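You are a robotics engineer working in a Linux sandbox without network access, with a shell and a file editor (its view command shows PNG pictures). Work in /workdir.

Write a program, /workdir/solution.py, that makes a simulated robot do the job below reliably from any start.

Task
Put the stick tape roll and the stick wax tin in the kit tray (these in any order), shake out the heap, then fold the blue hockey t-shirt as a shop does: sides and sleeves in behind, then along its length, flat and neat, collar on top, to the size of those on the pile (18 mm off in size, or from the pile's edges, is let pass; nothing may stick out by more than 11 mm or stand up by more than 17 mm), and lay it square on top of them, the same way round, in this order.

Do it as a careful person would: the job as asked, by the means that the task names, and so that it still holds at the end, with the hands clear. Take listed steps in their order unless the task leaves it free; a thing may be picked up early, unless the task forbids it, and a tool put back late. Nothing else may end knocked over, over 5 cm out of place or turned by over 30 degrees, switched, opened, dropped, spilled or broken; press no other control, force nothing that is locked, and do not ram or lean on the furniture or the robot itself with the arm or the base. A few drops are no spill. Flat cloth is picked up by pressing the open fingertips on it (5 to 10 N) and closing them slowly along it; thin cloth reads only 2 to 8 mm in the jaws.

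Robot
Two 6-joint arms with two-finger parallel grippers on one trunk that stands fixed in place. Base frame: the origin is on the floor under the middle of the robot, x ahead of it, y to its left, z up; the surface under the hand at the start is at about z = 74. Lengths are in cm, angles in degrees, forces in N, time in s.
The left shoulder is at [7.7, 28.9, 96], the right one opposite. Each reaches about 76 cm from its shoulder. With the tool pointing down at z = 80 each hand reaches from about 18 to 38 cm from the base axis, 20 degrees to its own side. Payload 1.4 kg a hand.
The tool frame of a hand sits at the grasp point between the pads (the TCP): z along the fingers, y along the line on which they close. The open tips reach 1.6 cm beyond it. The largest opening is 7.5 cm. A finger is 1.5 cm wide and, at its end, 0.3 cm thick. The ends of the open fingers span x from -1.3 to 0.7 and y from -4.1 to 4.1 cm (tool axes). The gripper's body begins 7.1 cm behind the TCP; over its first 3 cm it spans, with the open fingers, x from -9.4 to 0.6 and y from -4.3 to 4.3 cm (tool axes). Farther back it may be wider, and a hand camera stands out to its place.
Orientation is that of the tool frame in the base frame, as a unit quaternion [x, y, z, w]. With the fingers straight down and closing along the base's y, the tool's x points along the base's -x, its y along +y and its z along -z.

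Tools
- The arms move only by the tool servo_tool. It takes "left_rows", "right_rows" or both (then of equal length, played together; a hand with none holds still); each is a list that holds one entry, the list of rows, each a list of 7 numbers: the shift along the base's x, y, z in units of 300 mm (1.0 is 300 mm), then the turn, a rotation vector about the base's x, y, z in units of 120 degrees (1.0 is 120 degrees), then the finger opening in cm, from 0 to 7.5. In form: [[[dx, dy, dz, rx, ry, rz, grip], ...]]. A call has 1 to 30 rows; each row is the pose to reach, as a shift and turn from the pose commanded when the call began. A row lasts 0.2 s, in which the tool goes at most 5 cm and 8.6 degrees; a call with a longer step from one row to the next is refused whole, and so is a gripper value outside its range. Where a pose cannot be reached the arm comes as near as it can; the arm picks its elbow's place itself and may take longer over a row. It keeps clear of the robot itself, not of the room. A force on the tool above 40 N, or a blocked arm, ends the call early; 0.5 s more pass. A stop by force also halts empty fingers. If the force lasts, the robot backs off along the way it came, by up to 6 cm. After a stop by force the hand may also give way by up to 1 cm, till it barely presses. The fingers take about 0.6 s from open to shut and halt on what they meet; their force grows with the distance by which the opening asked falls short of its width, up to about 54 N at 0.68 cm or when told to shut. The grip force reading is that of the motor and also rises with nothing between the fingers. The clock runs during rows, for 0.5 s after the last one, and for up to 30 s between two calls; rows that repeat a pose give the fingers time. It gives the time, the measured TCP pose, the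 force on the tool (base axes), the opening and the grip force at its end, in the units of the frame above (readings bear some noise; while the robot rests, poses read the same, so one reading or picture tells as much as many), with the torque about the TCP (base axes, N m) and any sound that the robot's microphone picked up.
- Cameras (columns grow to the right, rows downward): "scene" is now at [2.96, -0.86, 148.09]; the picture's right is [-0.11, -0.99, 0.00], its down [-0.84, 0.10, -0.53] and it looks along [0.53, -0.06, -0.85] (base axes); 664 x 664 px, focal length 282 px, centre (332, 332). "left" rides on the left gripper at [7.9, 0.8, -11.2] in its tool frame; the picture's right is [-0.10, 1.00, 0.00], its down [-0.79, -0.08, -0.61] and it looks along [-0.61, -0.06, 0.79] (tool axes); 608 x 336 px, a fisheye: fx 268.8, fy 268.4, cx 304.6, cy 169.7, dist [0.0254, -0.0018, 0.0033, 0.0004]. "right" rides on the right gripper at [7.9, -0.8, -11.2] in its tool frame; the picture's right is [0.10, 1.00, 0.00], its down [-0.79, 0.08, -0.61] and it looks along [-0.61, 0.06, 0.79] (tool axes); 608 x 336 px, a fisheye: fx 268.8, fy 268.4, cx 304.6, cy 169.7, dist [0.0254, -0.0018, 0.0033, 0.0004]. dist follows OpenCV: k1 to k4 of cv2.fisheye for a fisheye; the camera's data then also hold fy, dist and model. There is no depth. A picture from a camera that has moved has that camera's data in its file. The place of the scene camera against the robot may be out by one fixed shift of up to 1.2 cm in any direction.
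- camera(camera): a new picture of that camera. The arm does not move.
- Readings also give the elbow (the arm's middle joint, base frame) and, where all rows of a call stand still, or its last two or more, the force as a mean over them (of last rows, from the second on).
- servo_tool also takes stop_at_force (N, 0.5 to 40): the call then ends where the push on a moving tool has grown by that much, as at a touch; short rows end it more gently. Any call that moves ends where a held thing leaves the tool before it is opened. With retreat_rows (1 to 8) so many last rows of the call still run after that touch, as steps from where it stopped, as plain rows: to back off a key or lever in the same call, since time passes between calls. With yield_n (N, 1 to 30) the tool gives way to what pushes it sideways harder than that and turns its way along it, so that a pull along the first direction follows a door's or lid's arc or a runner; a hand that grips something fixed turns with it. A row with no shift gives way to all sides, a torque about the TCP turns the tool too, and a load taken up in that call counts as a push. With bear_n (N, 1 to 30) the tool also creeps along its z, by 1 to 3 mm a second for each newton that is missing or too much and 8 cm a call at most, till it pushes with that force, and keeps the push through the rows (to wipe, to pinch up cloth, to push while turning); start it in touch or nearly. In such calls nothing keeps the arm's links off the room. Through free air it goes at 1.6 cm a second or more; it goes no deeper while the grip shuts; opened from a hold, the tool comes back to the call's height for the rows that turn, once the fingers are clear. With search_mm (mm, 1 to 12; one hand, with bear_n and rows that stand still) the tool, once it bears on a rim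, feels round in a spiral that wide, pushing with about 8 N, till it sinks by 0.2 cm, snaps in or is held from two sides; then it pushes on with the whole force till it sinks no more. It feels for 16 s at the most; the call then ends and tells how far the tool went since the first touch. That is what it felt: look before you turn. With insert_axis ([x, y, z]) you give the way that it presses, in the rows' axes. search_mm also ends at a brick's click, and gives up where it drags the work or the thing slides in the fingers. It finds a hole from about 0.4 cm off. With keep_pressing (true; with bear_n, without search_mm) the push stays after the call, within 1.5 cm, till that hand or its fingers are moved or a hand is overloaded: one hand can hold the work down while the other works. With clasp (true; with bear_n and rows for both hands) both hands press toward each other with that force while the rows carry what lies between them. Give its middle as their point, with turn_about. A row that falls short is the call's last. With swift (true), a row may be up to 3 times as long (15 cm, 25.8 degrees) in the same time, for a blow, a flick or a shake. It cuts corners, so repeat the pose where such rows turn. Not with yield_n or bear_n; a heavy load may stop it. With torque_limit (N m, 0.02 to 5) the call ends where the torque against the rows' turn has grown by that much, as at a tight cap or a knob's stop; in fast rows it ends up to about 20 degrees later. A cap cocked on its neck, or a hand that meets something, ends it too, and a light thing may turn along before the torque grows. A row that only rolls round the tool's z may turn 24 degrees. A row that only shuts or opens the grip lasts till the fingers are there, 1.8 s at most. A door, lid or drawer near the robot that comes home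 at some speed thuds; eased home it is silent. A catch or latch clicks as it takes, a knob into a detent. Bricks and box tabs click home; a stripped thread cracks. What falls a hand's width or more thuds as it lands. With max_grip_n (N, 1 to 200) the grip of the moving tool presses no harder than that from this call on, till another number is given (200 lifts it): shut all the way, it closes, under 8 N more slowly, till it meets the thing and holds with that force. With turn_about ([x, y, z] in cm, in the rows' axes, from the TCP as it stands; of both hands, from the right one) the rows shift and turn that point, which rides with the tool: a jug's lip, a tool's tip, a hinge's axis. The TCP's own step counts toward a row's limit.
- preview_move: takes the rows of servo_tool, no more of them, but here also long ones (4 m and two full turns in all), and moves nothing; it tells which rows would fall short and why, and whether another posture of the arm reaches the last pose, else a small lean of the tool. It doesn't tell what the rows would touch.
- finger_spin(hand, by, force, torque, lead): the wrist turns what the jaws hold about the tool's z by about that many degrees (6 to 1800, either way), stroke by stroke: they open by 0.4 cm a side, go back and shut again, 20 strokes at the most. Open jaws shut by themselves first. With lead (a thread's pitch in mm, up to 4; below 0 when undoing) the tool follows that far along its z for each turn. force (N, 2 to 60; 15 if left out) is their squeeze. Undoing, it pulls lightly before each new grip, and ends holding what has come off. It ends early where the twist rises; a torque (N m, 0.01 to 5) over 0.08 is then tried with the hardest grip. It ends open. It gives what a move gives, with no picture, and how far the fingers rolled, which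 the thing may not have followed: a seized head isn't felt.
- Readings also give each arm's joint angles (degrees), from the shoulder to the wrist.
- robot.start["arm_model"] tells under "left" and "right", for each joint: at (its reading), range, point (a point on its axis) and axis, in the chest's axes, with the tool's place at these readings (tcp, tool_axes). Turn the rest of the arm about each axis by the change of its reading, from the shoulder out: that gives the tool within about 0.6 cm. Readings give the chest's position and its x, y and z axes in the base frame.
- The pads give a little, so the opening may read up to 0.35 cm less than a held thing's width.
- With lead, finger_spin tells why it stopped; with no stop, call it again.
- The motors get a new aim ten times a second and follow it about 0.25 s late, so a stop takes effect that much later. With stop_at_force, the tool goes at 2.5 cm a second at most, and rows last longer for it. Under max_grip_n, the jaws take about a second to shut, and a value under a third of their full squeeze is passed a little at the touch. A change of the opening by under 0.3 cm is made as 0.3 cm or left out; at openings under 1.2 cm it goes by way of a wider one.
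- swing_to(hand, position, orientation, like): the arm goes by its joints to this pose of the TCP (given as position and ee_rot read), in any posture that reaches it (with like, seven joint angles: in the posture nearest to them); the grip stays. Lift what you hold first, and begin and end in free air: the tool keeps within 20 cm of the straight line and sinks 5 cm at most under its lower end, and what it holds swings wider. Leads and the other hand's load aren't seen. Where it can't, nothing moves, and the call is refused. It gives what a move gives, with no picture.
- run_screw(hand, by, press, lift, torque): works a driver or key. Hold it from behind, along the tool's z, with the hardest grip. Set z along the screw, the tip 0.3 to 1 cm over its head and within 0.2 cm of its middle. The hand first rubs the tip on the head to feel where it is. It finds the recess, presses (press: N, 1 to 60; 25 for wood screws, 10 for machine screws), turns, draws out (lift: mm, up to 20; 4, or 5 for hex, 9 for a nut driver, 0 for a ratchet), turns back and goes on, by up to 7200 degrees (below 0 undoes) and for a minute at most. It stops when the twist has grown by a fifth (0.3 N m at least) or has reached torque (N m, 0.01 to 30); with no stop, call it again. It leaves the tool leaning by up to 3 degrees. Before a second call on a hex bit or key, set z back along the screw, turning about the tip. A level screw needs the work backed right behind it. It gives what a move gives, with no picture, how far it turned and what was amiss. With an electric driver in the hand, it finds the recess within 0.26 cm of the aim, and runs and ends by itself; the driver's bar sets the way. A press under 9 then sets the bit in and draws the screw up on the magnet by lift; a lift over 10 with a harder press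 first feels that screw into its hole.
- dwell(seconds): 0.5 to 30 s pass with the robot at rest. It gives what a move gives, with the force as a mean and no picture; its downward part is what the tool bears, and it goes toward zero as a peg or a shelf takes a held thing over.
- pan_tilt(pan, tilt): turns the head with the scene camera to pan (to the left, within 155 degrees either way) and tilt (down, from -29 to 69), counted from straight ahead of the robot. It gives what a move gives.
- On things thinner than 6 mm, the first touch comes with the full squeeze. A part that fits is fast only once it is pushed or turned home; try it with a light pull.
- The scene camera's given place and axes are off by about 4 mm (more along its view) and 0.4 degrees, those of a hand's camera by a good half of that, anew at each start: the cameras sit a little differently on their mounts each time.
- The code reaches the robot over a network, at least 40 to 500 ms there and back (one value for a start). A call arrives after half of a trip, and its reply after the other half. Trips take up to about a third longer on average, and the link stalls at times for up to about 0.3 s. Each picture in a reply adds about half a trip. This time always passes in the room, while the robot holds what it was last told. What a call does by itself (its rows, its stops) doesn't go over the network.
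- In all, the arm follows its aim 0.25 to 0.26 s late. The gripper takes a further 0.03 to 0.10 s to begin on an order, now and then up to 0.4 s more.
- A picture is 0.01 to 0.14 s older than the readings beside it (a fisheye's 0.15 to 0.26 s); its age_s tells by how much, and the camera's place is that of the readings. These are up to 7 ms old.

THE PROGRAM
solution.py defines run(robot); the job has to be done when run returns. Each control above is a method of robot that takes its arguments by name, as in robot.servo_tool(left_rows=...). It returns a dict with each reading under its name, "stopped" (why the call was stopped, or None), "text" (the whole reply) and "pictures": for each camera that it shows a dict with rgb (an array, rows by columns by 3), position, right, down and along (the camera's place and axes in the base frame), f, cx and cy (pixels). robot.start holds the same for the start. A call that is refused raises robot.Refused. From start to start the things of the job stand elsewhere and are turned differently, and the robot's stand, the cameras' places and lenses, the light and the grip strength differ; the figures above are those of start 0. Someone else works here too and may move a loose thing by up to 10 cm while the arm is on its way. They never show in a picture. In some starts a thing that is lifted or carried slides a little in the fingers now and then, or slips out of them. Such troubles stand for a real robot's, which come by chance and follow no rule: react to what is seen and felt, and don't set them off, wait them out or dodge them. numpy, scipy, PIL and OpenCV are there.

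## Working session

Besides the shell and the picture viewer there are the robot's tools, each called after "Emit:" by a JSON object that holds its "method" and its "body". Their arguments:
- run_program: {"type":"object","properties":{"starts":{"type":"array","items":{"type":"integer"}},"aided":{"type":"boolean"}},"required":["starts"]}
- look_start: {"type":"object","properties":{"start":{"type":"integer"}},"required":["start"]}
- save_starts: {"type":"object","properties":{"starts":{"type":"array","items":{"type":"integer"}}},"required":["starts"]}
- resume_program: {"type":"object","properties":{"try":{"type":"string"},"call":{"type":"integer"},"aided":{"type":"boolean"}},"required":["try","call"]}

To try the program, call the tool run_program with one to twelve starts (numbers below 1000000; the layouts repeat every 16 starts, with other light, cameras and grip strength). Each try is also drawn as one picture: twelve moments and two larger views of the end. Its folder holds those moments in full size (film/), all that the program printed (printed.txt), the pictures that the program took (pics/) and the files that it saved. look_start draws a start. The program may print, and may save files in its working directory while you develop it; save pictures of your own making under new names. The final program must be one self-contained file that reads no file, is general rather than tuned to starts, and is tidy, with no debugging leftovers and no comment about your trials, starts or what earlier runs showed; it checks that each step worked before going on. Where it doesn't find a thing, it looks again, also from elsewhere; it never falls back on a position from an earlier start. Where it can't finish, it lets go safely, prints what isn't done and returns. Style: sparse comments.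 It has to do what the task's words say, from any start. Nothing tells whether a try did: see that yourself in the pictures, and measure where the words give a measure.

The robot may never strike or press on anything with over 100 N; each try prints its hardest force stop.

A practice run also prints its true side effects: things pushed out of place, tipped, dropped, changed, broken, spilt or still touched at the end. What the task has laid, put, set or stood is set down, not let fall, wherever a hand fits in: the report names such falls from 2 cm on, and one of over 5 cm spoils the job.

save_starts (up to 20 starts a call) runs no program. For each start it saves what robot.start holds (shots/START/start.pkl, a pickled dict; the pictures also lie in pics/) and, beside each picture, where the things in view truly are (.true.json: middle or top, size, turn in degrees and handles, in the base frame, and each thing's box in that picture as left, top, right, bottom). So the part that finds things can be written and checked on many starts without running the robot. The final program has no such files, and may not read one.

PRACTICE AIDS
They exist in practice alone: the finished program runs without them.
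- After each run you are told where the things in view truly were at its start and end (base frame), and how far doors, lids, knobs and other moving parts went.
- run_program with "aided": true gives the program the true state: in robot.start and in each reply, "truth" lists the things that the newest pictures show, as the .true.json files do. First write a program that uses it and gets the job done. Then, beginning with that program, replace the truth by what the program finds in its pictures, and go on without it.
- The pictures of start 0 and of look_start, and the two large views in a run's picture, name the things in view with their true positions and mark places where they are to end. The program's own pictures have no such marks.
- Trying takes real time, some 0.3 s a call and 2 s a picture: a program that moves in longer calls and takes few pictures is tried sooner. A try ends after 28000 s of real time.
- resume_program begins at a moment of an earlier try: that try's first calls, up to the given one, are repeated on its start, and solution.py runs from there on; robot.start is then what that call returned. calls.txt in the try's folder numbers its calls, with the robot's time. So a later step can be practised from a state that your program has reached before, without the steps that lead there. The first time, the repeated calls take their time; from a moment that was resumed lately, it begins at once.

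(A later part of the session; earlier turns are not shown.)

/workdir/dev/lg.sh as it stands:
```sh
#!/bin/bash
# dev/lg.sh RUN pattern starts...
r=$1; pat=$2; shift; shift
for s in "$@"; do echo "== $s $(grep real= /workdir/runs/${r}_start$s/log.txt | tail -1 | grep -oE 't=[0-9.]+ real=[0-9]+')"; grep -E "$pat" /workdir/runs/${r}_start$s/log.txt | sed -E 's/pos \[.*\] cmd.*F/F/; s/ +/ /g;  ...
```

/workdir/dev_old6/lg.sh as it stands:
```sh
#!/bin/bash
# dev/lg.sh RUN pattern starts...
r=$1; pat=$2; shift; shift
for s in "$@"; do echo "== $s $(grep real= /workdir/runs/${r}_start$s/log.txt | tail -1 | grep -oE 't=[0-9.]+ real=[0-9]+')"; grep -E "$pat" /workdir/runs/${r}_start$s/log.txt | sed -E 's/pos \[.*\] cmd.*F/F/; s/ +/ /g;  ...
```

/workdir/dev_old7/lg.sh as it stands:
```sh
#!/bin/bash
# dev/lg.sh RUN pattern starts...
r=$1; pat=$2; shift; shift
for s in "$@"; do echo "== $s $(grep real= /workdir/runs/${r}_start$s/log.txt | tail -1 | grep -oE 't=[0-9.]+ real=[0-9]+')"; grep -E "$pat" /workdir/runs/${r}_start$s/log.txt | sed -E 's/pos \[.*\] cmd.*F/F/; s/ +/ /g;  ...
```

Emit:
{"method": "run_program", "body": {"starts": [7,9,11,23,25,27,39,41,43,55,57,59], "aided": true}}

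```text
start 7: the program ran to its end; ended at 205 s after 137 calls; force stops 0; side effects: none; picture: runs/027_start7/film.png
truly, at the start (base frame, cm): stick tape roll middle [38.3, 30.4, 75.2], turned -95.0 degrees; tray top [56.7, 25.1, 74.4], turned -120.0 degrees; stick wax tin middle [33.3, 20.3, 75.2], turned -127.0 degrees; blue hockey t-shirt middle [51.5, -13.6, 74.2], its own corners (two of the hem, then the upper outer ends) [[24.7, -30.6, 74.2], [26.5, 5.8, 74.2], [65.5, 13.1, 74.3], [62.8, -41.7, 74.3]], the middle of its top edge [73.9, -14.7, 74.2], 100% lying open; kit tray middle [56.7, 25.1, 75.7], turned -120.0 degrees
truly, at the end (base frame, cm): stick tape roll middle [63.6, 34.9, 75.6], turned -75.0 degrees; tray top [60.8, 34.2, 74.4], turned -90.0 degrees; stick wax tin middle [56.5, 34.1, 75.6], turned -83.0 degrees; blue hockey t-shirt middle [50.4, -2.2, 74.7], its own corners (two of the hem, then the upper outer ends) [[25.2, -14.7, 75.4], [26.3, 13.1, 75.4], [60.6, 7.1, 74.1], [55.0, -13.1, 74.1]], the middle of its top edge [71.9, -4.7, 74.2], 74% lying open; folded red t-shirt middle [58.1, -62.1, 77.1], turned -109.0 degrees; folded grey t-shirt middle [58.0, -61.6, 75.0], turned -111.0 degrees; kit tray middle [60.8, 34.2, 75.7], turned -90.0 degrees

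start 9: the program ran to its end; ended at 235 s after 157 calls; force stops 0; side effects: none; picture: runs/027_start9/film.png
truly, at the start (base frame, cm): stick tape roll middle [30.9, 19.3, 75.2], turned -74.0 degrees; tray top [59.4, 25.3, 74.4], turned -113.0 degrees; stick wax tin middle [38.6, 11.0, 75.2], turned -91.0 degrees; blue hockey t-shirt middle [51.8, -17.5, 74.2], its own corners (two of the hem, then the upper outer ends) [[24.6, -33.9, 74.2], [27.1, 2.5, 74.3], [66.3, 9.0, 74.3], [62.6, -45.7, 74.3]], the middle of its top edge [74.1, -19.0, 74.2], 100% lying open; kit tray middle [59.4, 25.3, 75.7], turned -113.0 degrees
truly, at the end (base frame, cm): stick tape roll middle [65.0, 34.8, 75.6], turned -33.0 degrees; tray top [61.9, 34.2, 74.4], turned -89.0 degrees; stick wax tin middle [58.5, 34.8, 75.6], turned -41.0 degrees; blue hockey t-shirt middle [48.7, -2.4, 74.5], its own corners (two of the hem, then the upper outer ends) [[23.8, -20.3, 75.1], [23.9, 13.7, 75.3], [58.2, 13.7, 74.1], [53.8, -15.8, 74.2]], the middle of its top edge [69.3, -2.2, 74.2], 84% lying open; folded red t-shirt middle [53.3, -64.3, 77.1], turned -91.0 degrees; folded grey t-shirt middle [53.0, -64.1, 75.0], turned -94.0 degrees

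start 11: the program ran to its end; ended at 237 s after 145 calls; force stops 0; side effects: none; picture: runs/027_start11/film.png
truly, at the start (base frame, cm): stick tape roll middle [37.1, 20.5, 75.2], turned 50.0 degrees; tray top [56.3, 17.5, 74.4], turned -108.0 degrees; stick wax tin middle [30.3, 7.7, 75.2], turned 60.0 degrees; blue hockey t-shirt middle [51.1, -21.8, 74.2], its own corners (two of the hem, then the upper outer ends) [[24.6, -39.3, 74.2], [25.7, -2.8, 74.3], [64.6, 5.2, 74.3], [62.9, -49.7, 74.3]], the middle of its top edge [73.5, -22.5, 74.2], 100% lying open
truly, at the end (base frame, cm): stick tape roll middle [63.8, 35.9, 75.6], turned 72.0 degrees; tray top [61.5, 36.0, 74.4], turned -90.0 degrees; stick wax tin middle [57.3, 36.6, 75.6], turned 107.0 degrees; blue hockey t-shirt middle [51.0, -2.1, 74.9], its own corners (two of the hem, then the upper outer ends) [[26.8, -15.2, 74.4], [28.5, 16.0, 74.2], [59.5, 15.6, 75.6], [62.3, -19.6, 74.1]], the middle of its top edge [65.9, -2.4, 74.2], 74% lying open; folded red t-shirt middle [40.8, -61.0, 77.1], turned -90.0 degrees; folded grey t-shirt middle [40.5, -60.8, 75.0], turned -93.0 degrees; kit tray middle [61.5, 36.0, 75.7], turned -90.0 degrees

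start 23: the program ran to its end; ended at 224 s after 140 calls; force stops 0; side effects: none; picture: runs/027_start23/film.png
truly, at the start (base frame, cm): stick tape roll middle [38.3, 30.4, 75.2], turned -95.0 degrees; tray top [56.7, 25.1, 74.4], turned -120.0 degrees; stick wax tin middle [33.4, 20.3, 75.2], turned -127.0 degrees; blue hockey t-shirt middle [51.5, -13.7, 74.2], its own corners (two of the hem, then the upper outer ends) [[24.7, -30.6, 74.2], [26.5, 5.8, 74.2], [65.5, 13.1, 74.3], [62.8, -41.7, 74.3]], the middle of its top edge [73.9, -14.8, 74.2], 100% lying open; kit tray middle [56.7, 25.1, 75.7], turned -120.0 degrees
truly, at the end (base frame, cm): stick tape roll middle [65.4, 35.5, 75.6], turned -74.0 degrees; tray top [62.3, 34.9, 74.4], turned -90.0 degrees; stick wax tin middle [58.2, 35.0, 75.6], turned -81.0 degrees; blue hockey t-shirt middle [48.4, -2.2, 74.5], its own corners (two of the hem, then the upper outer ends) [[24.4, -21.3, 75.1], [22.6, 12.6, 75.1], [59.8, 23.3, 74.2], [57.6, -20.1, 74.1]], the middle of its top edge [64.4, 0.4, 74.2], 89% lying open; folded red t-shirt middle [58.1, -62.1, 77.1], turned -109.0 degrees; folded grey t-shirt middle [57.9, -61.7, 75.0], turned -111.0 degrees; kit tray middle [62.3, 34.9, 75.7], turned -90.0 degrees

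start 25: the program ran to its end; ended at 239 s after 146 calls; force stops 0; side effects: none; picture: runs/027_start25/film.png
truly, at the start (base frame, cm): stick tape roll middle [30.9, 19.3, 75.2], turned -74.0 degrees; tray top [59.4, 25.3, 74.4], turned -113.0 degrees; stick wax tin middle [38.6, 11.0, 75.2], turned -91.0 degrees; blue hockey t-shirt middle [51.8, -17.5, 74.2], its own corners (two of the hem, then the upper outer ends) [[24.6, -33.9, 74.2], [27.1, 2.5, 74.3], [66.3, 9.0, 74.3], [62.6, -45.7, 74.3]], the middle of its top edge [74.1, -19.0, 74.2], 100% lying open; kit tray middle [59.4, 25.3, 75.7], turned -113.0 degrees
truly, at the end (base frame, cm): stick tape roll middle [64.7, 37.2, 75.6], turned -31.0 degrees; tray top [61.8, 36.2, 74.4], turned -89.0 degrees; stick wax tin middle [58.3, 36.9, 75.6], turned -41.0 degrees; blue hockey t-shirt middle [51.2, -1.2, 74.5], its own corners (two of the hem, then the upper outer ends) [[24.5, -15.5, 75.2], [28.6, 18.2, 75.2], [59.1, 8.5, 74.1], [55.1, -12.0, 74.2]], the middle of its top edge [72.6, -3.8, 74.2], 82% lying open; folded red t-shirt middle [53.3, -64.3, 77.1], turned -91.0 degrees; folded grey t-shirt middle [53.0, -64.1, 75.0], turned -94.0 degrees; kit tray middle [61.8, 36.2, 75.7], turned -89.0 degrees

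start 27: the program ran to its end; ended at 222 s after 149 calls; force stops 0; side effects: none; picture: runs/027_start27/film.png
truly, at the start (base frame, cm): stick tape roll middle [37.1, 20.5, 75.2], turned 50.0 degrees; tray top [56.3, 17.5, 74.4], turned -108.0 degrees; stick wax tin middle [30.3, 7.7, 75.2], turned 60.0 degrees; blue hockey t-shirt middle [51.1, -21.8, 74.2], its own corners (two of the hem, then the upper outer ends) [[24.6, -39.3, 74.2], [25.7, -2.8, 74.3], [64.6, 5.2, 74.3], [62.9, -49.7, 74.3]], the middle of its top edge [73.5, -22.5, 74.2], 100% lying open; kit tray middle [56.3, 17.5, 75.7], turned -108.0 degrees
truly, at the end (base frame, cm): stick tape roll middle [64.2, 34.9, 75.6], turned 70.0 degrees; tray top [62.1, 34.9, 74.4], turned -91.0 degrees; stick wax tin middle [57.9, 35.4, 75.6], turned 106.0 degrees; blue hockey t-shirt middle [49.5, -2.1, 74.6], its own corners (two of the hem, then the upper outer ends) [[26.0, -20.5, 74.3], [24.5, 11.7, 74.8], [60.9, 18.9, 74.2], [57.9, -19.6, 76.0]], the middle of its top edge [69.2, -0.5, 74.2], 81% lying open; folded red t-shirt middle [40.8, -61.0, 77.1], turned -90.0 degrees; folded grey t-shirt middle [40.5, -60.8, 75.0], turned -93.0 degrees

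start 39: the program ran to its end; ended at 216 s after 143 calls; force stops 0; side effects: none; picture: runs/027_start39/film.png
truly, at the start (base frame, cm): stick tape roll middle [38.3, 30.4, 75.2], turned -95.0 degrees; tray top [56.7, 25.1, 74.4], turned -120.0 degrees; stick wax tin middle [33.4, 20.3, 75.2], turned -127.0 degrees; blue hockey t-shirt middle [51.5, -13.7, 74.2], its own corners (two of the hem, then the upper outer ends) [[24.7, -30.6, 74.2], [26.5, 5.8, 74.2], [65.5, 13.1, 74.3], [62.8, -41.7, 74.3]], the middle of its top edge [73.9, -14.8, 74.2], 100% lying open; kit tray middle [56.7, 25.1, 75.7], turned -120.0 degrees
truly, at the end (base frame, cm): stick tape roll middle [64.8, 37.1, 75.6], turned -73.0 degrees; tray top [62.4, 36.8, 74.4], turned -90.0 degrees; stick wax tin middle [56.8, 36.3, 75.6], turned -80.0 degrees; blue hockey t-shirt middle [49.4, -0.9, 74.6], its own corners (two of the hem, then the upper outer ends) [[24.6, -17.4, 75.1], [25.5, 16.8, 75.7], [61.0, 16.8, 74.1], [56.8, -21.8, 76.0]], the middle of its top edge [66.5, -3.0, 74.2], 85% lying open; folded red t-shirt middle [58.1, -62.1, 77.1], turned -109.0 degrees; folded grey t-shirt middle [57.9, -61.7, 75.0], turned -111.0 degrees; kit tray middle [62.4, 36.8, 75.7], turned -90.0 degrees

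start 41: the program ran to its end; ended at 209 s after 142 calls; force stops 0; side effects: none; picture: runs/027_start41/film.png
truly, at the start (base frame, cm): stick tape roll middle [30.9, 19.3, 75.2], turned -74.0 degrees; tray top [59.4, 25.3, 74.4], turned -113.0 degrees; stick wax tin middle [38.6, 11.0, 75.2], turned -91.0 degrees; blue hockey t-shirt middle [51.8, -17.5, 74.2], its own corners (two of the hem, then the upper outer ends) [[24.6, -33.9, 74.2], [27.1, 2.5, 74.3], [66.3, 9.0, 74.3], [62.6, -45.7, 74.3]], the middle of its top edge [74.1, -19.0, 74.2], 100% lying open
truly, at the end (base frame, cm): stick tape roll middle [64.1, 36.6, 75.6], turned -33.0 degrees; tray top [60.7, 35.9, 74.4], turned -89.0 degrees; stick wax tin middle [57.3, 36.4, 75.6], turned -41.0 degrees; blue hockey t-shirt middle [49.8, -2.1, 74.6], its own corners (two of the hem, then the upper outer ends) [[25.7, -20.4, 75.5], [24.4, 13.1, 75.5], [64.5, 19.0, 74.1], [63.7, -20.8, 74.1]], the middle of its top edge [67.2, -1.9, 74.2], 84% lying open; folded red t-shirt middle [53.3, -64.3, 77.1], turned -91.0 degrees; folded grey t-shirt middle [53.0, -64.1, 75.0], turned -94.0 degrees; kit tray middle [60.7, 35.9, 75.7], turned -89.0 degrees

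start 43: the program ran to its end; ended at 243 s after 140 calls; force stops 0; side effects: none; picture: runs/027_start43/film.png
truly, at the start (base frame, cm): stick tape roll middle [37.1, 20.5, 75.2], turned 50.0 degrees; tray top [56.3, 17.5, 74.4], turned -108.0 degrees; stick wax tin middle [30.3, 7.7, 75.2], turned 60.0 degrees; blue hockey t-shirt middle [51.1, -21.8, 74.2], its own corners (two of the hem, then the upper outer ends) [[24.6, -39.3, 74.2], [25.7, -2.8, 74.3], [64.6, 5.2, 74.3], [62.9, -49.7, 74.3]], the middle of its top edge [73.5, -22.5, 74.2], 100% lying open; kit tray middle [56.3, 17.5, 75.7], turned -108.0 degrees
truly, at the end (base frame, cm): stick tape roll middle [64.7, 35.6, 75.6], turned 70.0 degrees; tray top [62.2, 35.7, 74.4], turned -92.0 degrees; stick wax tin middle [58.0, 36.3, 75.6], turned 106.0 degrees; blue hockey t-shirt middle [51.2, -3.2, 74.7], its own corners (two of the hem, then the upper outer ends) [[28.5, -21.5, 74.2], [24.5, 9.7, 74.9], [56.2, 13.8, 75.1], [57.2, -14.7, 74.1]], the middle of its top edge [72.3, -0.9, 74.2], 78% lying open; folded red t-shirt middle [40.8, -61.0, 77.1], turned -90.0 degrees; folded grey t-shirt middle [40.5, -60.8, 75.0], turned -93.0 degrees

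start 55: the program ran to its end; ended at 160 s after 126 calls; force stops 0; side effects: none; picture: runs/027_start55/film.png
truly, at the start (base frame, cm): stick tape roll middle [38.3, 30.4, 75.2], turned -95.0 degrees; tray top [56.7, 25.1, 74.4], turned -120.0 degrees; stick wax tin middle [33.4, 20.3, 75.2], turned -127.0 degrees; blue hockey t-shirt middle [51.5, -13.7, 74.2], its own corners (two of the hem, then the upper outer ends) [[24.7, -30.6, 74.2], [26.5, 5.8, 74.2], [65.5, 13.1, 74.3], [62.8, -41.7, 74.3]], the middle of its top edge [73.9, -14.8, 74.2], 100% lying open; kit tray middle [56.7, 25.1, 75.7], turned -120.0 degrees
truly, at the end (base frame, cm): stick tape roll middle [64.6, 36.3, 75.6], turned -74.0 degrees; tray top [61.9, 35.6, 74.4], turned -90.0 degrees; stick wax tin middle [57.5, 35.6, 75.6], turned -81.0 degrees; blue hockey t-shirt middle [34.5, -5.0, 74.2], its own corners (two of the hem, then the upper outer ends) [[39.6, -1.0, 74.2], [31.2, 25.8, 74.2], [58.6, 2.0, 74.1], [21.9, -29.2, 68.4]], the middle of its top edge [43.7, -22.1, 74.2], 69% lying open; folded red t-shirt middle [58.1, -62.1, 77.1], turned -109.0 degrees; folded grey t-shirt middle [57.9, -61.7, 75.0], turned -111.0 degrees; kit tray middle [61.9, 35.6, 75.7], turned -90.0 degrees
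Trying again: the t-shirt is not where it was

start 57: the program ran to its end; ended at 241 s after 169 calls; force stops 0; side effects: none; picture: runs/027_start57/film.png
truly, at the start (base frame, cm): stick tape roll middle [30.9, 19.3, 75.2], turned -74.0 degrees; tray top [59.4, 25.3, 74.4], turned -113.0 degrees; stick wax tin middle [38.6, 11.0, 75.2], turned -91.0 degrees; blue hockey t-shirt middle [51.8, -17.5, 74.2], its own corners (two of the hem, then the upper outer ends) [[24.6, -33.9, 74.2], [27.1, 2.5, 74.3], [66.3, 9.0, 74.3], [62.6, -45.7, 74.3]], the middle of its top edge [74.1, -19.0, 74.2], 100% lying open; kit tray middle [59.4, 25.3, 75.7], turned -113.0 degrees
truly, at the end (base frame, cm): stick tape roll middle [65.5, 35.2, 75.6], turned -33.0 degrees; tray top [62.5, 34.9, 74.4], turned -89.0 degrees; stick wax tin middle [58.7, 35.5, 75.6], turned -41.0 degrees; blue hockey t-shirt middle [50.3, -3.6, 74.7], its own corners (two of the hem, then the upper outer ends) [[27.6, -22.3, 74.7], [24.0, 10.1, 74.4], [56.4, 15.7, 75.9], [58.6, -18.0, 74.1]], the middle of its top edge [67.8, 0.7, 74.2], 83% lying open; folded red t-shirt middle [53.3, -64.3, 77.1], turned -91.0 degrees; folded grey t-shirt middle [53.0, -64.1, 75.0], turned -94.0 degrees

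start 59: the program ran to its end; ended at 193 s after 128 calls; force stops 0; side effects: none; picture: runs/027_start59/film.png
truly, at the start (base frame, cm): stick tape roll middle [37.1, 20.5, 75.2], turned 50.0 degrees; tray top [56.3, 17.5, 74.4], turned -108.0 degrees; stick wax tin middle [30.3, 7.7, 75.2], turned 60.0 degrees; blue hockey t-shirt middle [51.1, -21.8, 74.2], its own corners (two of the hem, then the upper outer ends) [[24.6, -39.3, 74.2], [25.7, -2.8, 74.3], [64.6, 5.2, 74.3], [62.9, -49.7, 74.3]], the middle of its top edge [73.5, -22.5, 74.2], 100% lying open; kit tray middle [56.3, 17.5, 75.7], turned -108.0 degrees
truly, at the end (base frame, cm): stick tape roll middle [65.1, 34.9, 75.6], turned 70.0 degrees; tray top [62.5, 34.8, 74.4], turned -91.0 degrees; stick wax tin middle [59.2, 32.0, 75.6], turned 111.0 degrees; blue hockey t-shirt middle [49.5, -2.7, 74.6], its own corners (two of the hem, then the upper outer ends) [[26.2, -20.4, 75.4], [23.5, 13.3, 75.0], [63.1, 12.2, 74.1], [63.0, -18.1, 75.1]], the middle of its top edge [70.0, -1.9, 74.2], 84% lying open; folded red t-shirt middle [40.8, -61.0, 77.1], turned -90.0 degrees; folded grey t-shirt middle [40.5, -60.8, 75.0], turned -93.0 degrees
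```

```bash
cd /workdir; W=150 dev/lg.sh 027 'TROUBLE|WAY|PTS laid|YOKE|HELD|Error|File|MISS' 7 9 11 23 25 27 39 41 43 55 57 59; F=""; for s in 7 25 43 9 27 59 11 39 57 23 41; do F="$F $(ls runs/027_start$s/tags/*look_scene.png | tail -1)"; done; RES=0.17 BOX="(15,80,-36,32)" python3 dev/show.py 4 $F
```

```text
== 7 t=197.9 real=1701
YOKE [12.4 14.2] -44.75 0.28 False
HELD right [ 45.8 -10.7] 0.0
HELD left [46.4 10. ] 0.0
WAY (2.5, 0, 1, 0) span 19.19
 PTS laid t=165 hR(24.2,-18.0,75.4) hL(25.3,15.7,75.4) sL(60.1,11.5,74.1) sR(53.3,-19.7,74.1) nk(71.2,-4.4,75.3) top 77.9
WAY (14, 0, 6, 0) span 19.19
 PTS laid t=182 hR(24.2,-17.6,75.6) hL(25.9,16.5,75.4) sL(59.6,9.6,74.1) sR(55.4,-12.7,74.1) nk(71.0,-4.5,75.5) top 78.0
WAY (14, 0, 6, 40) span 19.19
 PTS laid t=198 hR(25.1,-14.6,75.4) hL(26.3,13.1,75.4) sL(60.6,7.1,74.1) sR(55.0,-13.1,74.1) nk(70.9,-5.3,75.9) top 77.6
== 9 t=212.8 real=1792
MISS0 t=103.1 real=459 right tip [ 26.4 -30.4 74.3] cmd [ 26.4 -30.4 74.3] F [0.4, -0.2, 7.3] w 0.0 gf 39.4 
MISS5 t=121.7 real=757 right tip [ 26.4 -28.9 74.4] cmd [ 26.2 -28.8 74.7] F [0.6, 0.0, -1.4] w 0.03 gf 0.2 
YOKE [ 14.7 -18.2] 46.0 0.33 False
HELD left [44.5 13.5] 0.0
HELD right [ 45.3 -14.5] 0.0
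WAY (14, 0, 6, 0) span 26.53
 PTS laid t=197 hR(26.0,-21.7,74.2) hL(26.4,12.4,75.2) sL(64.8,15.2,74.1) sR(59.7,-17.5,74.1) nk(70.3,-1.7,75.5) top 78.9
WAY (2.5, 0, 1, 40) span 26.53
 PTS laid t=213 hR(25.5,-21.4,74.4) hL(24.5,13.0,75.1) sL(57.1,18.0,75.3) sR(54.3,-14.1,74.1) nk(70.7,-2.0,77.3) top 78.7
WAY (2.5, 0, 1, 0) span 26.53
== 11 t=211.5 real=1714
YOKE [ 9.4 10.2] -42.0 0.26 False
MISS0 t=144.8 real=896 right tip [ 29.5 -30.8 74.1] cmd [ 29.5 -30.8 74.1] F [-1.7, -0.5, 6.8] w 0.0 gf 31.2 
MISS5 t=153.4 real=976 right tip [ 28.5 -29.9 74. ] cmd [ 28.5 -29.9 74. ] F [-1.2, -1.5, 10.1] w 0.0 gf 43.3 
HELD right [ 40.5 -16.7] 0.0
MISS0 t=185.6 real=1333 left tip [52. -6.6 74.3] cmd [52. -6.6 74.3] F [-3.5, 2.5, 7.5] w 0.0 gf 10.4 
HELD left [41.7 15.8] -1.06
WAY (2.5, 0, 1, 0) span 30.93
 PTS laid t=212 hR(24.9,-16.0,75.3) hL(25.5,14.9,74.2) sL(54.6,15.6,75.6) sR(59.7,-23.4,74.1) nk(62.3,-2.8,74.2) top 79.1
WAY (14, 5, 5, 0) span 30.93
== 23 t=217.0 real=1787
YOKE [ 13.8 -20.1] 46.75 0.23 False
HELD left [41.4 18.9] 0.0
HELD right [ 40.7 -19.2] 0.0
WAY (7, 0, 0, 0) span 36.62
 PTS laid t=184 hR(25.9,-21.5,75.1) hL(24.1,12.2,74.5) sL(63.0,21.2,74.1) sR(62.5,-24.4,74.1) nk(68.1,-0.9,74.2) top 77.2
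WAY (2.5, 0, 1, 0) span 36.62
 PTS laid t=200 hR(24.3,-21.7,75.1) hL(22.1,11.8,75.1) sL(59.3,23.1,74.1) sR(58.9,-22.0,74.1) nk(60.6,0.0,74.2) top 77.0
WAY (2.5, 0, 1, 40) span 36.62
 PTS laid t=217 hR(24.4,-21.3,75.1) hL(22.6,12.6,75.1) sL(59.7,23.3,74.2) sR(57.7,-20.1,74.1) nk(64.3,0.4,74.2) top 76.9
== 25 t=215.0 real=1828
MISS0 t=96.4 real=271 right tip [ 61.4 -43.7 73.9] cmd [ 61.3 -43.7 73.9] F [-5.3, 1.3, 5.1] w 0.08 gf 51.0 
YOKE [11.6 14.5] -47.5 0.27 False
HELD right [ 45.9 -11.6] 0.0
HELD left [45.1 10.4] -0.0
WAY (14, 5, 5, 0) span 20.54
 PTS laid t=198 hR(24.1,-13.2,74.9) hL(29.2,19.9,75.2) sL(63.8,9.2,74.1) sR(55.6,-13.2,74.4) nk(71.9,-4.1,74.2) top 78.5
WAY (2.5, 0, 1, 40) span 20.54
 PTS laid t=215 hR(23.5,-16.2,75.2) hL(26.9,17.9,75.2) sL(57.1,8.9,74.8) sR(51.5,-11.5,74.1) nk(71.2,-4.7,74.3) top 78.3
WAY (7, 0, 0, 0) span 20.54
== 27 t=214.4 real=2001
MISS0 t=88.0 real=207 left tip [61.2 3.8 74.1] cmd [61.2 3.9 74.1] F [-5.4, 1.8, 7.1] w 0.0 gf 42.4 
YOKE [ 12.4 -18.5] 45.75 0.21 False
HELD left [43.9 13.3] 0.0
HELD right [ 42.9 -14.1] -0.0
WAY (2.5, 0, 1, 0) span 25.93
 PTS laid t=182 hR(24.1,-20.8,74.3) hL(22.8,12.4,75.0) sL(54.7,13.6,75.0) sR(57.0,-21.8,75.4) nk(65.7,-0.3,74.2) top 78.4
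WAY (14, 5, 5, 0) span 25.93
 PTS laid t=198 hR(26.2,-21.4,74.4) hL(24.2,11.0,74.9) sL(64.3,13.3,74.3) sR(58.9,-17.7,76.8) nk(68.3,-0.3,74.2) top 78.5
WAY (7, 0, 0, 0) span 25.93
 PTS laid t=214 hR(26.0,-20.5,74.3) hL(24.5,11.7,74.8) sL(60.9,18.9,74.2) sR(57.9,-19.6,76.0) nk(69.2,-0.5,74.2) top 78.5
== 39 t=208.8 real=1630
YOKE [12.2 12.4] -45.0 0.23 False
HELD right [ 41.9 -17.3] -0.0
HELD left [43.1 17.4] -0.0
WAY (14, 0, 6, 0) span 33.31
 PTS laid t=176 hR(24.3,-17.1,74.7) hL(25.0,16.2,76.2) sL(63.5,19.4,74.1) sR(63.8,-21.3,74.3) nk(65.6,-3.3,74.2) top 77.7
WAY (2.5, 0, 1, 40) span 33.31
 PTS laid t=192 hR(23.6,-17.0,75.1) hL(24.9,17.4,75.6) sL(58.9,17.8,74.1) sR(59.3,-25.2,74.2) nk(62.0,-2.2,74.3) top 77.7
WAY (14, 0, 6, 40) span 33.31
 PTS laid t=209 hR(24.6,-17.4,75.1) hL(25.5,16.8,75.7) sL(61.6,16.3,74.1) sR(56.9,-21.8,76.0) nk(66.4,-3.0,74.2) top 77.6
== 41 t=202.3 real=1487
MISS0 t=88.4 real=206 left tip [62.7 8. 74.1] cmd [62.7 8. 74.1] F [-6.9, 3.2, 4.5] w 0.0 gf 34.7 
YOKE [ 12.7 -18.5] 43.5 0.19 False
HELD left [41.3 18.7] 0.0
HELD right [ 42.1 -20.3] 0.0
WAY (14, 0, 6, 0) span 37.51
 PTS laid t=170 hR(24.5,-20.7,75.5) hL(23.0,12.8,75.3) sL(61.9,22.7,75.5) sR(62.7,-22.2,74.1) nk(69.1,-1.2,74.2) top 77.6
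WAY (2.5, 0, 1, 0) span 37.51
 PTS laid t=186 hR(23.3,-20.0,75.5) hL(22.9,13.9,75.5) sL(62.1,22.7,74.5) sR(63.1,-25.7,74.5) nk(64.6,-2.1,74.2) top 77.6
WAY (14, 5, 5, 0) span 37.51
 PTS laid t=202 hR(25.7,-20.4,75.5) hL(24.4,13.1,75.5) sL(63.1,18.6,75.9) sR(63.9,-20.7,74.4) nk(67.1,-1.9,74.2) top 77.7
== 43 t=216.8 real=1694
MISS0 t=122.0 real=519 right tip [ 26.5 -36.7 74.9] cmd [ 26.5 -36.7 74.9] F [0.6, 0.4, -0.7] w 0.0 gf 43.9 stopped in row 3 (right hand): the held th
YOKE [ 14. -20.8] 47.25 0.19 False
HELD left [45.8 10.7] 0.0
HELD right [ 45.2 -10.2] 0.0
WAY (14, 0, 6, 0) span 19.43
 PTS laid t=217 hR(27.4,-20.7,74.3) hL(23.6,8.1,74.7) sL(54.8,12.2,75.7) sR(62.2,-15.2,74.1) nk(70.7,-0.5,74.2) top 78.2
WAY (7, 0, 0, 0) span 19.43
== 55 t=148.7 real=1127
YOKE [13.5 16.3] -49.25 0.25 False
HELD right [ 43.9 -13.8] 0.0
MISS0 t=136.7 real=970 left tip [53.3 -7.4 74.9] cmd [53.2 -7.3 74.8] F [-2.5, 1.2, 8.8] w 0.11 gf 39.8 
MISS5 t=148.7 real=1127 left tip [58.1 -4.9 74.9] cmd [58.1 -4.8 74.8] F [0.6, -0.1, 10.8] w 0.0 gf 43.7 
TROUBLE the t-shirt is not where it was
== 57 t=217.1 real=1748
MISS0 t=93.0 real=216 left tip [62.2 8.3 74.1] cmd [62.2 8.3 74.1] F [-7.9, 4.1, 7.0] w 0.0 gf 39.5 
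MISS0 t=118.3 real=535 right tip [ 27.2 -29.4 74.3] cmd [ 27.2 -29.4 74.2] F [-0.7, -1.6, 7.0] w 0.07 gf 43.4 
MISS5 t=129.5 real=729 right tip [ 27.2 -28.4 74.2] cmd [ 27.3 -28.4 74.2] F [-0.2, -1.8, 12.1] w 0.0 gf 38.5 
YOKE [ 13. -19.9] 47.75 0.23 False
MISS0 t=177.4 real=1202 left tip [30.3 21.7 74.1] cmd [30.4 21.7 74.1] F [-1.7, 0.9, 5.2] w 0.14 gf 33.0 
HELD left [41.8 16.4] 0.0
HELD right [ 41.1 -16.8] 0.0
WAY (7, 0, 0, 0) span 31.69
 PTS laid t=217 hR(27.2,-21.7,74.7) hL(24.1,10.7,74.5) sL(59.9,18.6,74.1) sR(60.5,-21.0,74.1) nk(69.1,-0.2,74.6) top 79.0
WAY (14, 0, 6, 40) span 31.69
== 59 t=185.8 real=1408
YOKE [13.3 19.9] -51.25 0.22 False
HELD right [ 44. -15.7] -0.0
HELD left [45. 14.2] 0.0
WAY (2.5, 0, 1, 40) span 28.4
 PTS laid t=154 hR(25.8,-20.1,75.0) hL(23.1,13.0,74.6) sL(57.5,18.2,74.1) sR(62.5,-23.7,74.1) nk(69.9,-3.1,74.2) top 78.1
WAY (2.5, 0, 1, 0) span 28.4
 PTS laid t=170 hR(25.1,-19.7,75.3) hL(23.3,13.8,74.9) sL(58.9,19.6,74.1) sR(59.5,-22.7,74.1) nk(69.4,-2.3,74.2) top 78.4
WAY (14, 0, 6, 0) span 28.4
 PTS laid t=186 hR(26.2,-20.5,75.4) hL(23.4,13.2,75.0) sL(63.1,12.2,74.1) sR(63.1,-18.0,75.1) nk(69.9,-2.0,74.2) top 78.2
```

View /workdir/v/a.png

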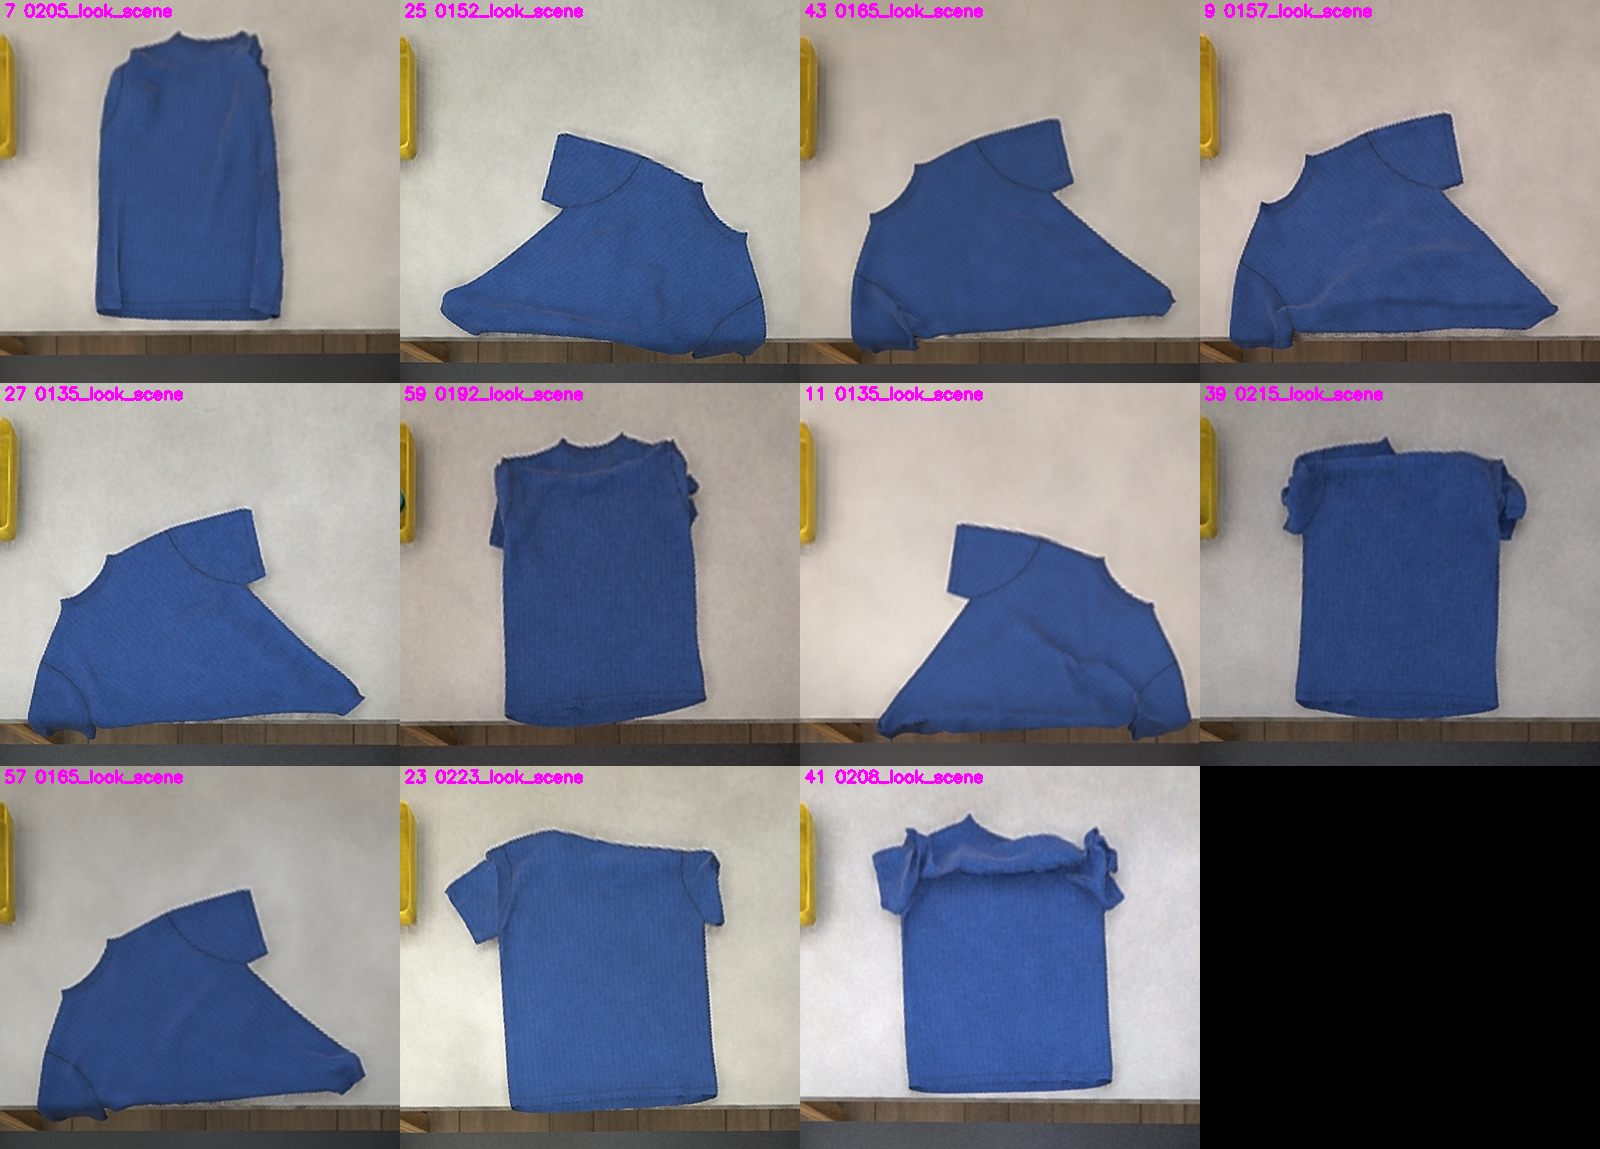

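```bash
cd /workdir; W=170 dev/lg.sh 025 'WAY|PTS yoke' 7 9 11 23 25 27 39 41 43; F=""; for s in 7 9 11 23 25 27 39 41 43; do F="$F $(ls runs/025_start$s/tags/*yoke2_scene.png | head -1)"; done;  for s in 23 41 7; do F="$F $(ls runs/025_start$s/tags/*_yoke_scene.png | head -1)"; done; RES=0.19 BOX="(10,62,-40,36)" python3 dev/show.py 4 $F
```

```text
== 7 t=149.2 real=1031
 PTS yoke t=120 hR(21.5,-20.2,65.6) hL(21.5,15.2,66.5) sL(42.0,24.5,88.8) sR(43.6,-29.3,89.1) nk(40.2,-3.2,80.6) top 92.4
WAY (17, 16, 3, 2, 2.0, 2.5)
 PTS yoke2 t=124 hR(22.2,-20.5,62.9) hL(21.9,15.1,64.0) sL(28.9,24.2,75.4) sR(29.1,-29.8,74.7) nk(35.0,-3.5,74.3) top 78.4
== 9 t=148.6 real=1105
 PTS yoke t=123 hR(20.3,-20.4,60.7) hL(20.8,15.0,61.2) sL(34.9,24.7,86.7) sR(37.5,-28.6,85.2) nk(36.1,-2.8,78.3) top 90.2
WAY (15, 12, 2, 1, 2.0, 2.5)
 PTS yoke2 t=126 hR(22.3,-20.7,44.3) hL(22.3,14.8,44.7) sL(25.2,24.9,74.1) sR(27.1,-30.4,74.2) nk(33.2,-3.0,74.2) top 78.1
== 11 t=169.6 real=980
 PTS yoke t=139 hR(21.7,-21.1,65.1) hL(21.3,14.0,65.8) sL(41.5,24.9,90.4) sR(42.1,-29.4,88.8) nk(40.5,-2.7,81.5) top 92.3
WAY (17, 16, 3, 0.5, 1.5, 2.5)
 PTS yoke2 t=143 hR(21.7,-21.1,62.2) hL(22.0,14.0,63.6) sL(27.6,25.3,74.6) sR(28.6,-30.7,74.8) nk(34.5,-3.2,75.3) top 77.6
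== 23 t=247.9 real=1848
== 25 t=202.7 real=1512
== 27 t=180.2 real=1353
== 39 t=214.9 real=1450
== 41 t=153.6 real=1107
 PTS yoke t=128 hR(21.5,-18.6,72.1) hL(22.0,17.2,74.0) sL(44.6,25.5,92.9) sR(46.3,-27.9,92.6) nk(45.7,-2.2,85.0) top 95.6
WAY (20, 20, 4, 1, 2.0, 2.5)
 PTS yoke2 t=132 hR(21.3,-18.7,71.8) hL(22.0,17.2,73.9) sL(26.5,25.5,74.7) sR(29.2,-28.3,74.6) nk(34.8,-2.3,75.2) top 77.8
== 43 t=192.7 real=1388ls: cannot access 'runs/025_start23/tags/*yoke2_scene.png': No such file or directory
ls: cannot access 'runs/025_start25/tags/*yoke2_scene.png': No such file or directory
ls: cannot access 'runs/025_start27/tags/*yoke2_scene.png': No such file or directory
ls: cannot access 'runs/025_start39/tags/*yoke2_scene.png': No such file or directory
ls: cannot access 'runs/025_start43/tags/*yoke2_scene.png': No such file or directory
ls: cannot access 'runs/025_start23/tags/*_yoke_scene.png': No such file or directory
```

View /workdir/v/a.png

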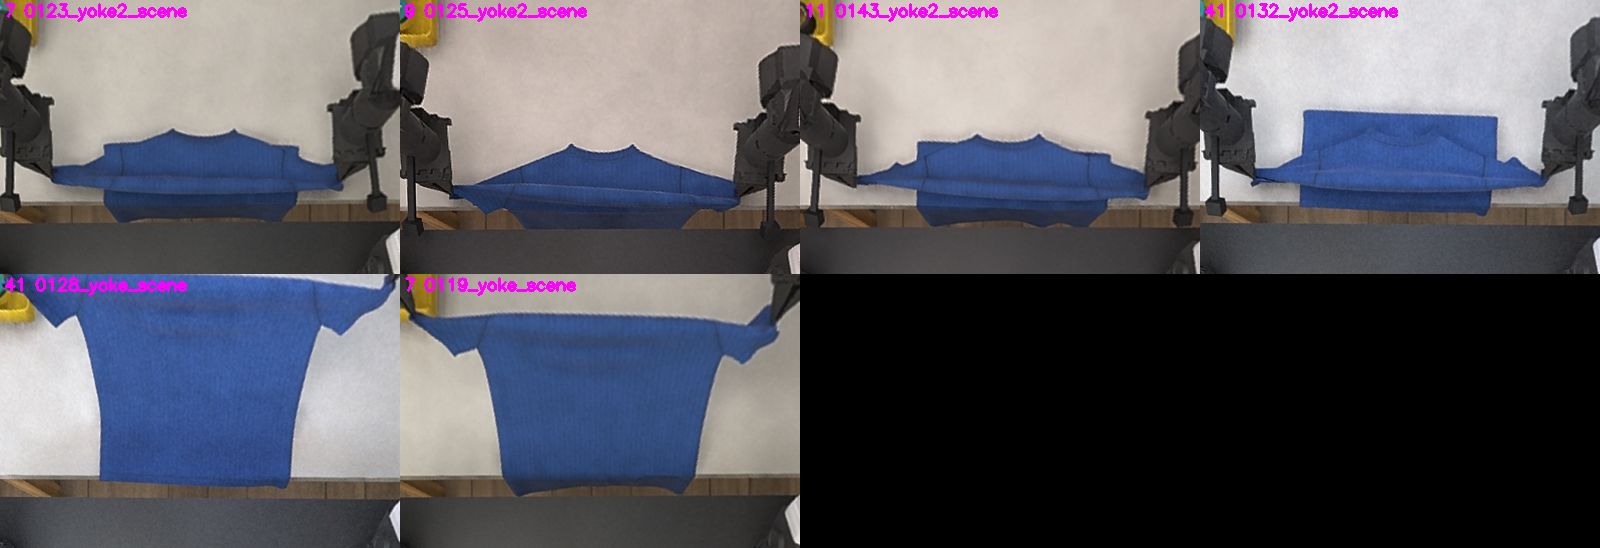

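```bash
cd /workdir; F=""; for s in 27 59 39 41 25; do F="$F $(ls runs/027_start$s/tags/*_laid_scene.png | head -3)"; done; F="$F $(ls runs/027_start27/tags/*_hung_scene.png | head -1) $(ls runs/027_start27/tags/*_high_scene.png | sed -n 2p) $(ls runs/027_start39/tags/*_high_scene.png | head -1) $(ls runs/027_start41/tags/*_high_scene.png | head -1) $(ls runs/027_start9/tags/*_laid_scene.png | head -1)"; RES=0.2 BOX="(18,88,-34,30)" python3 dev/show.py 5 $F
```

```text
(no output)
```

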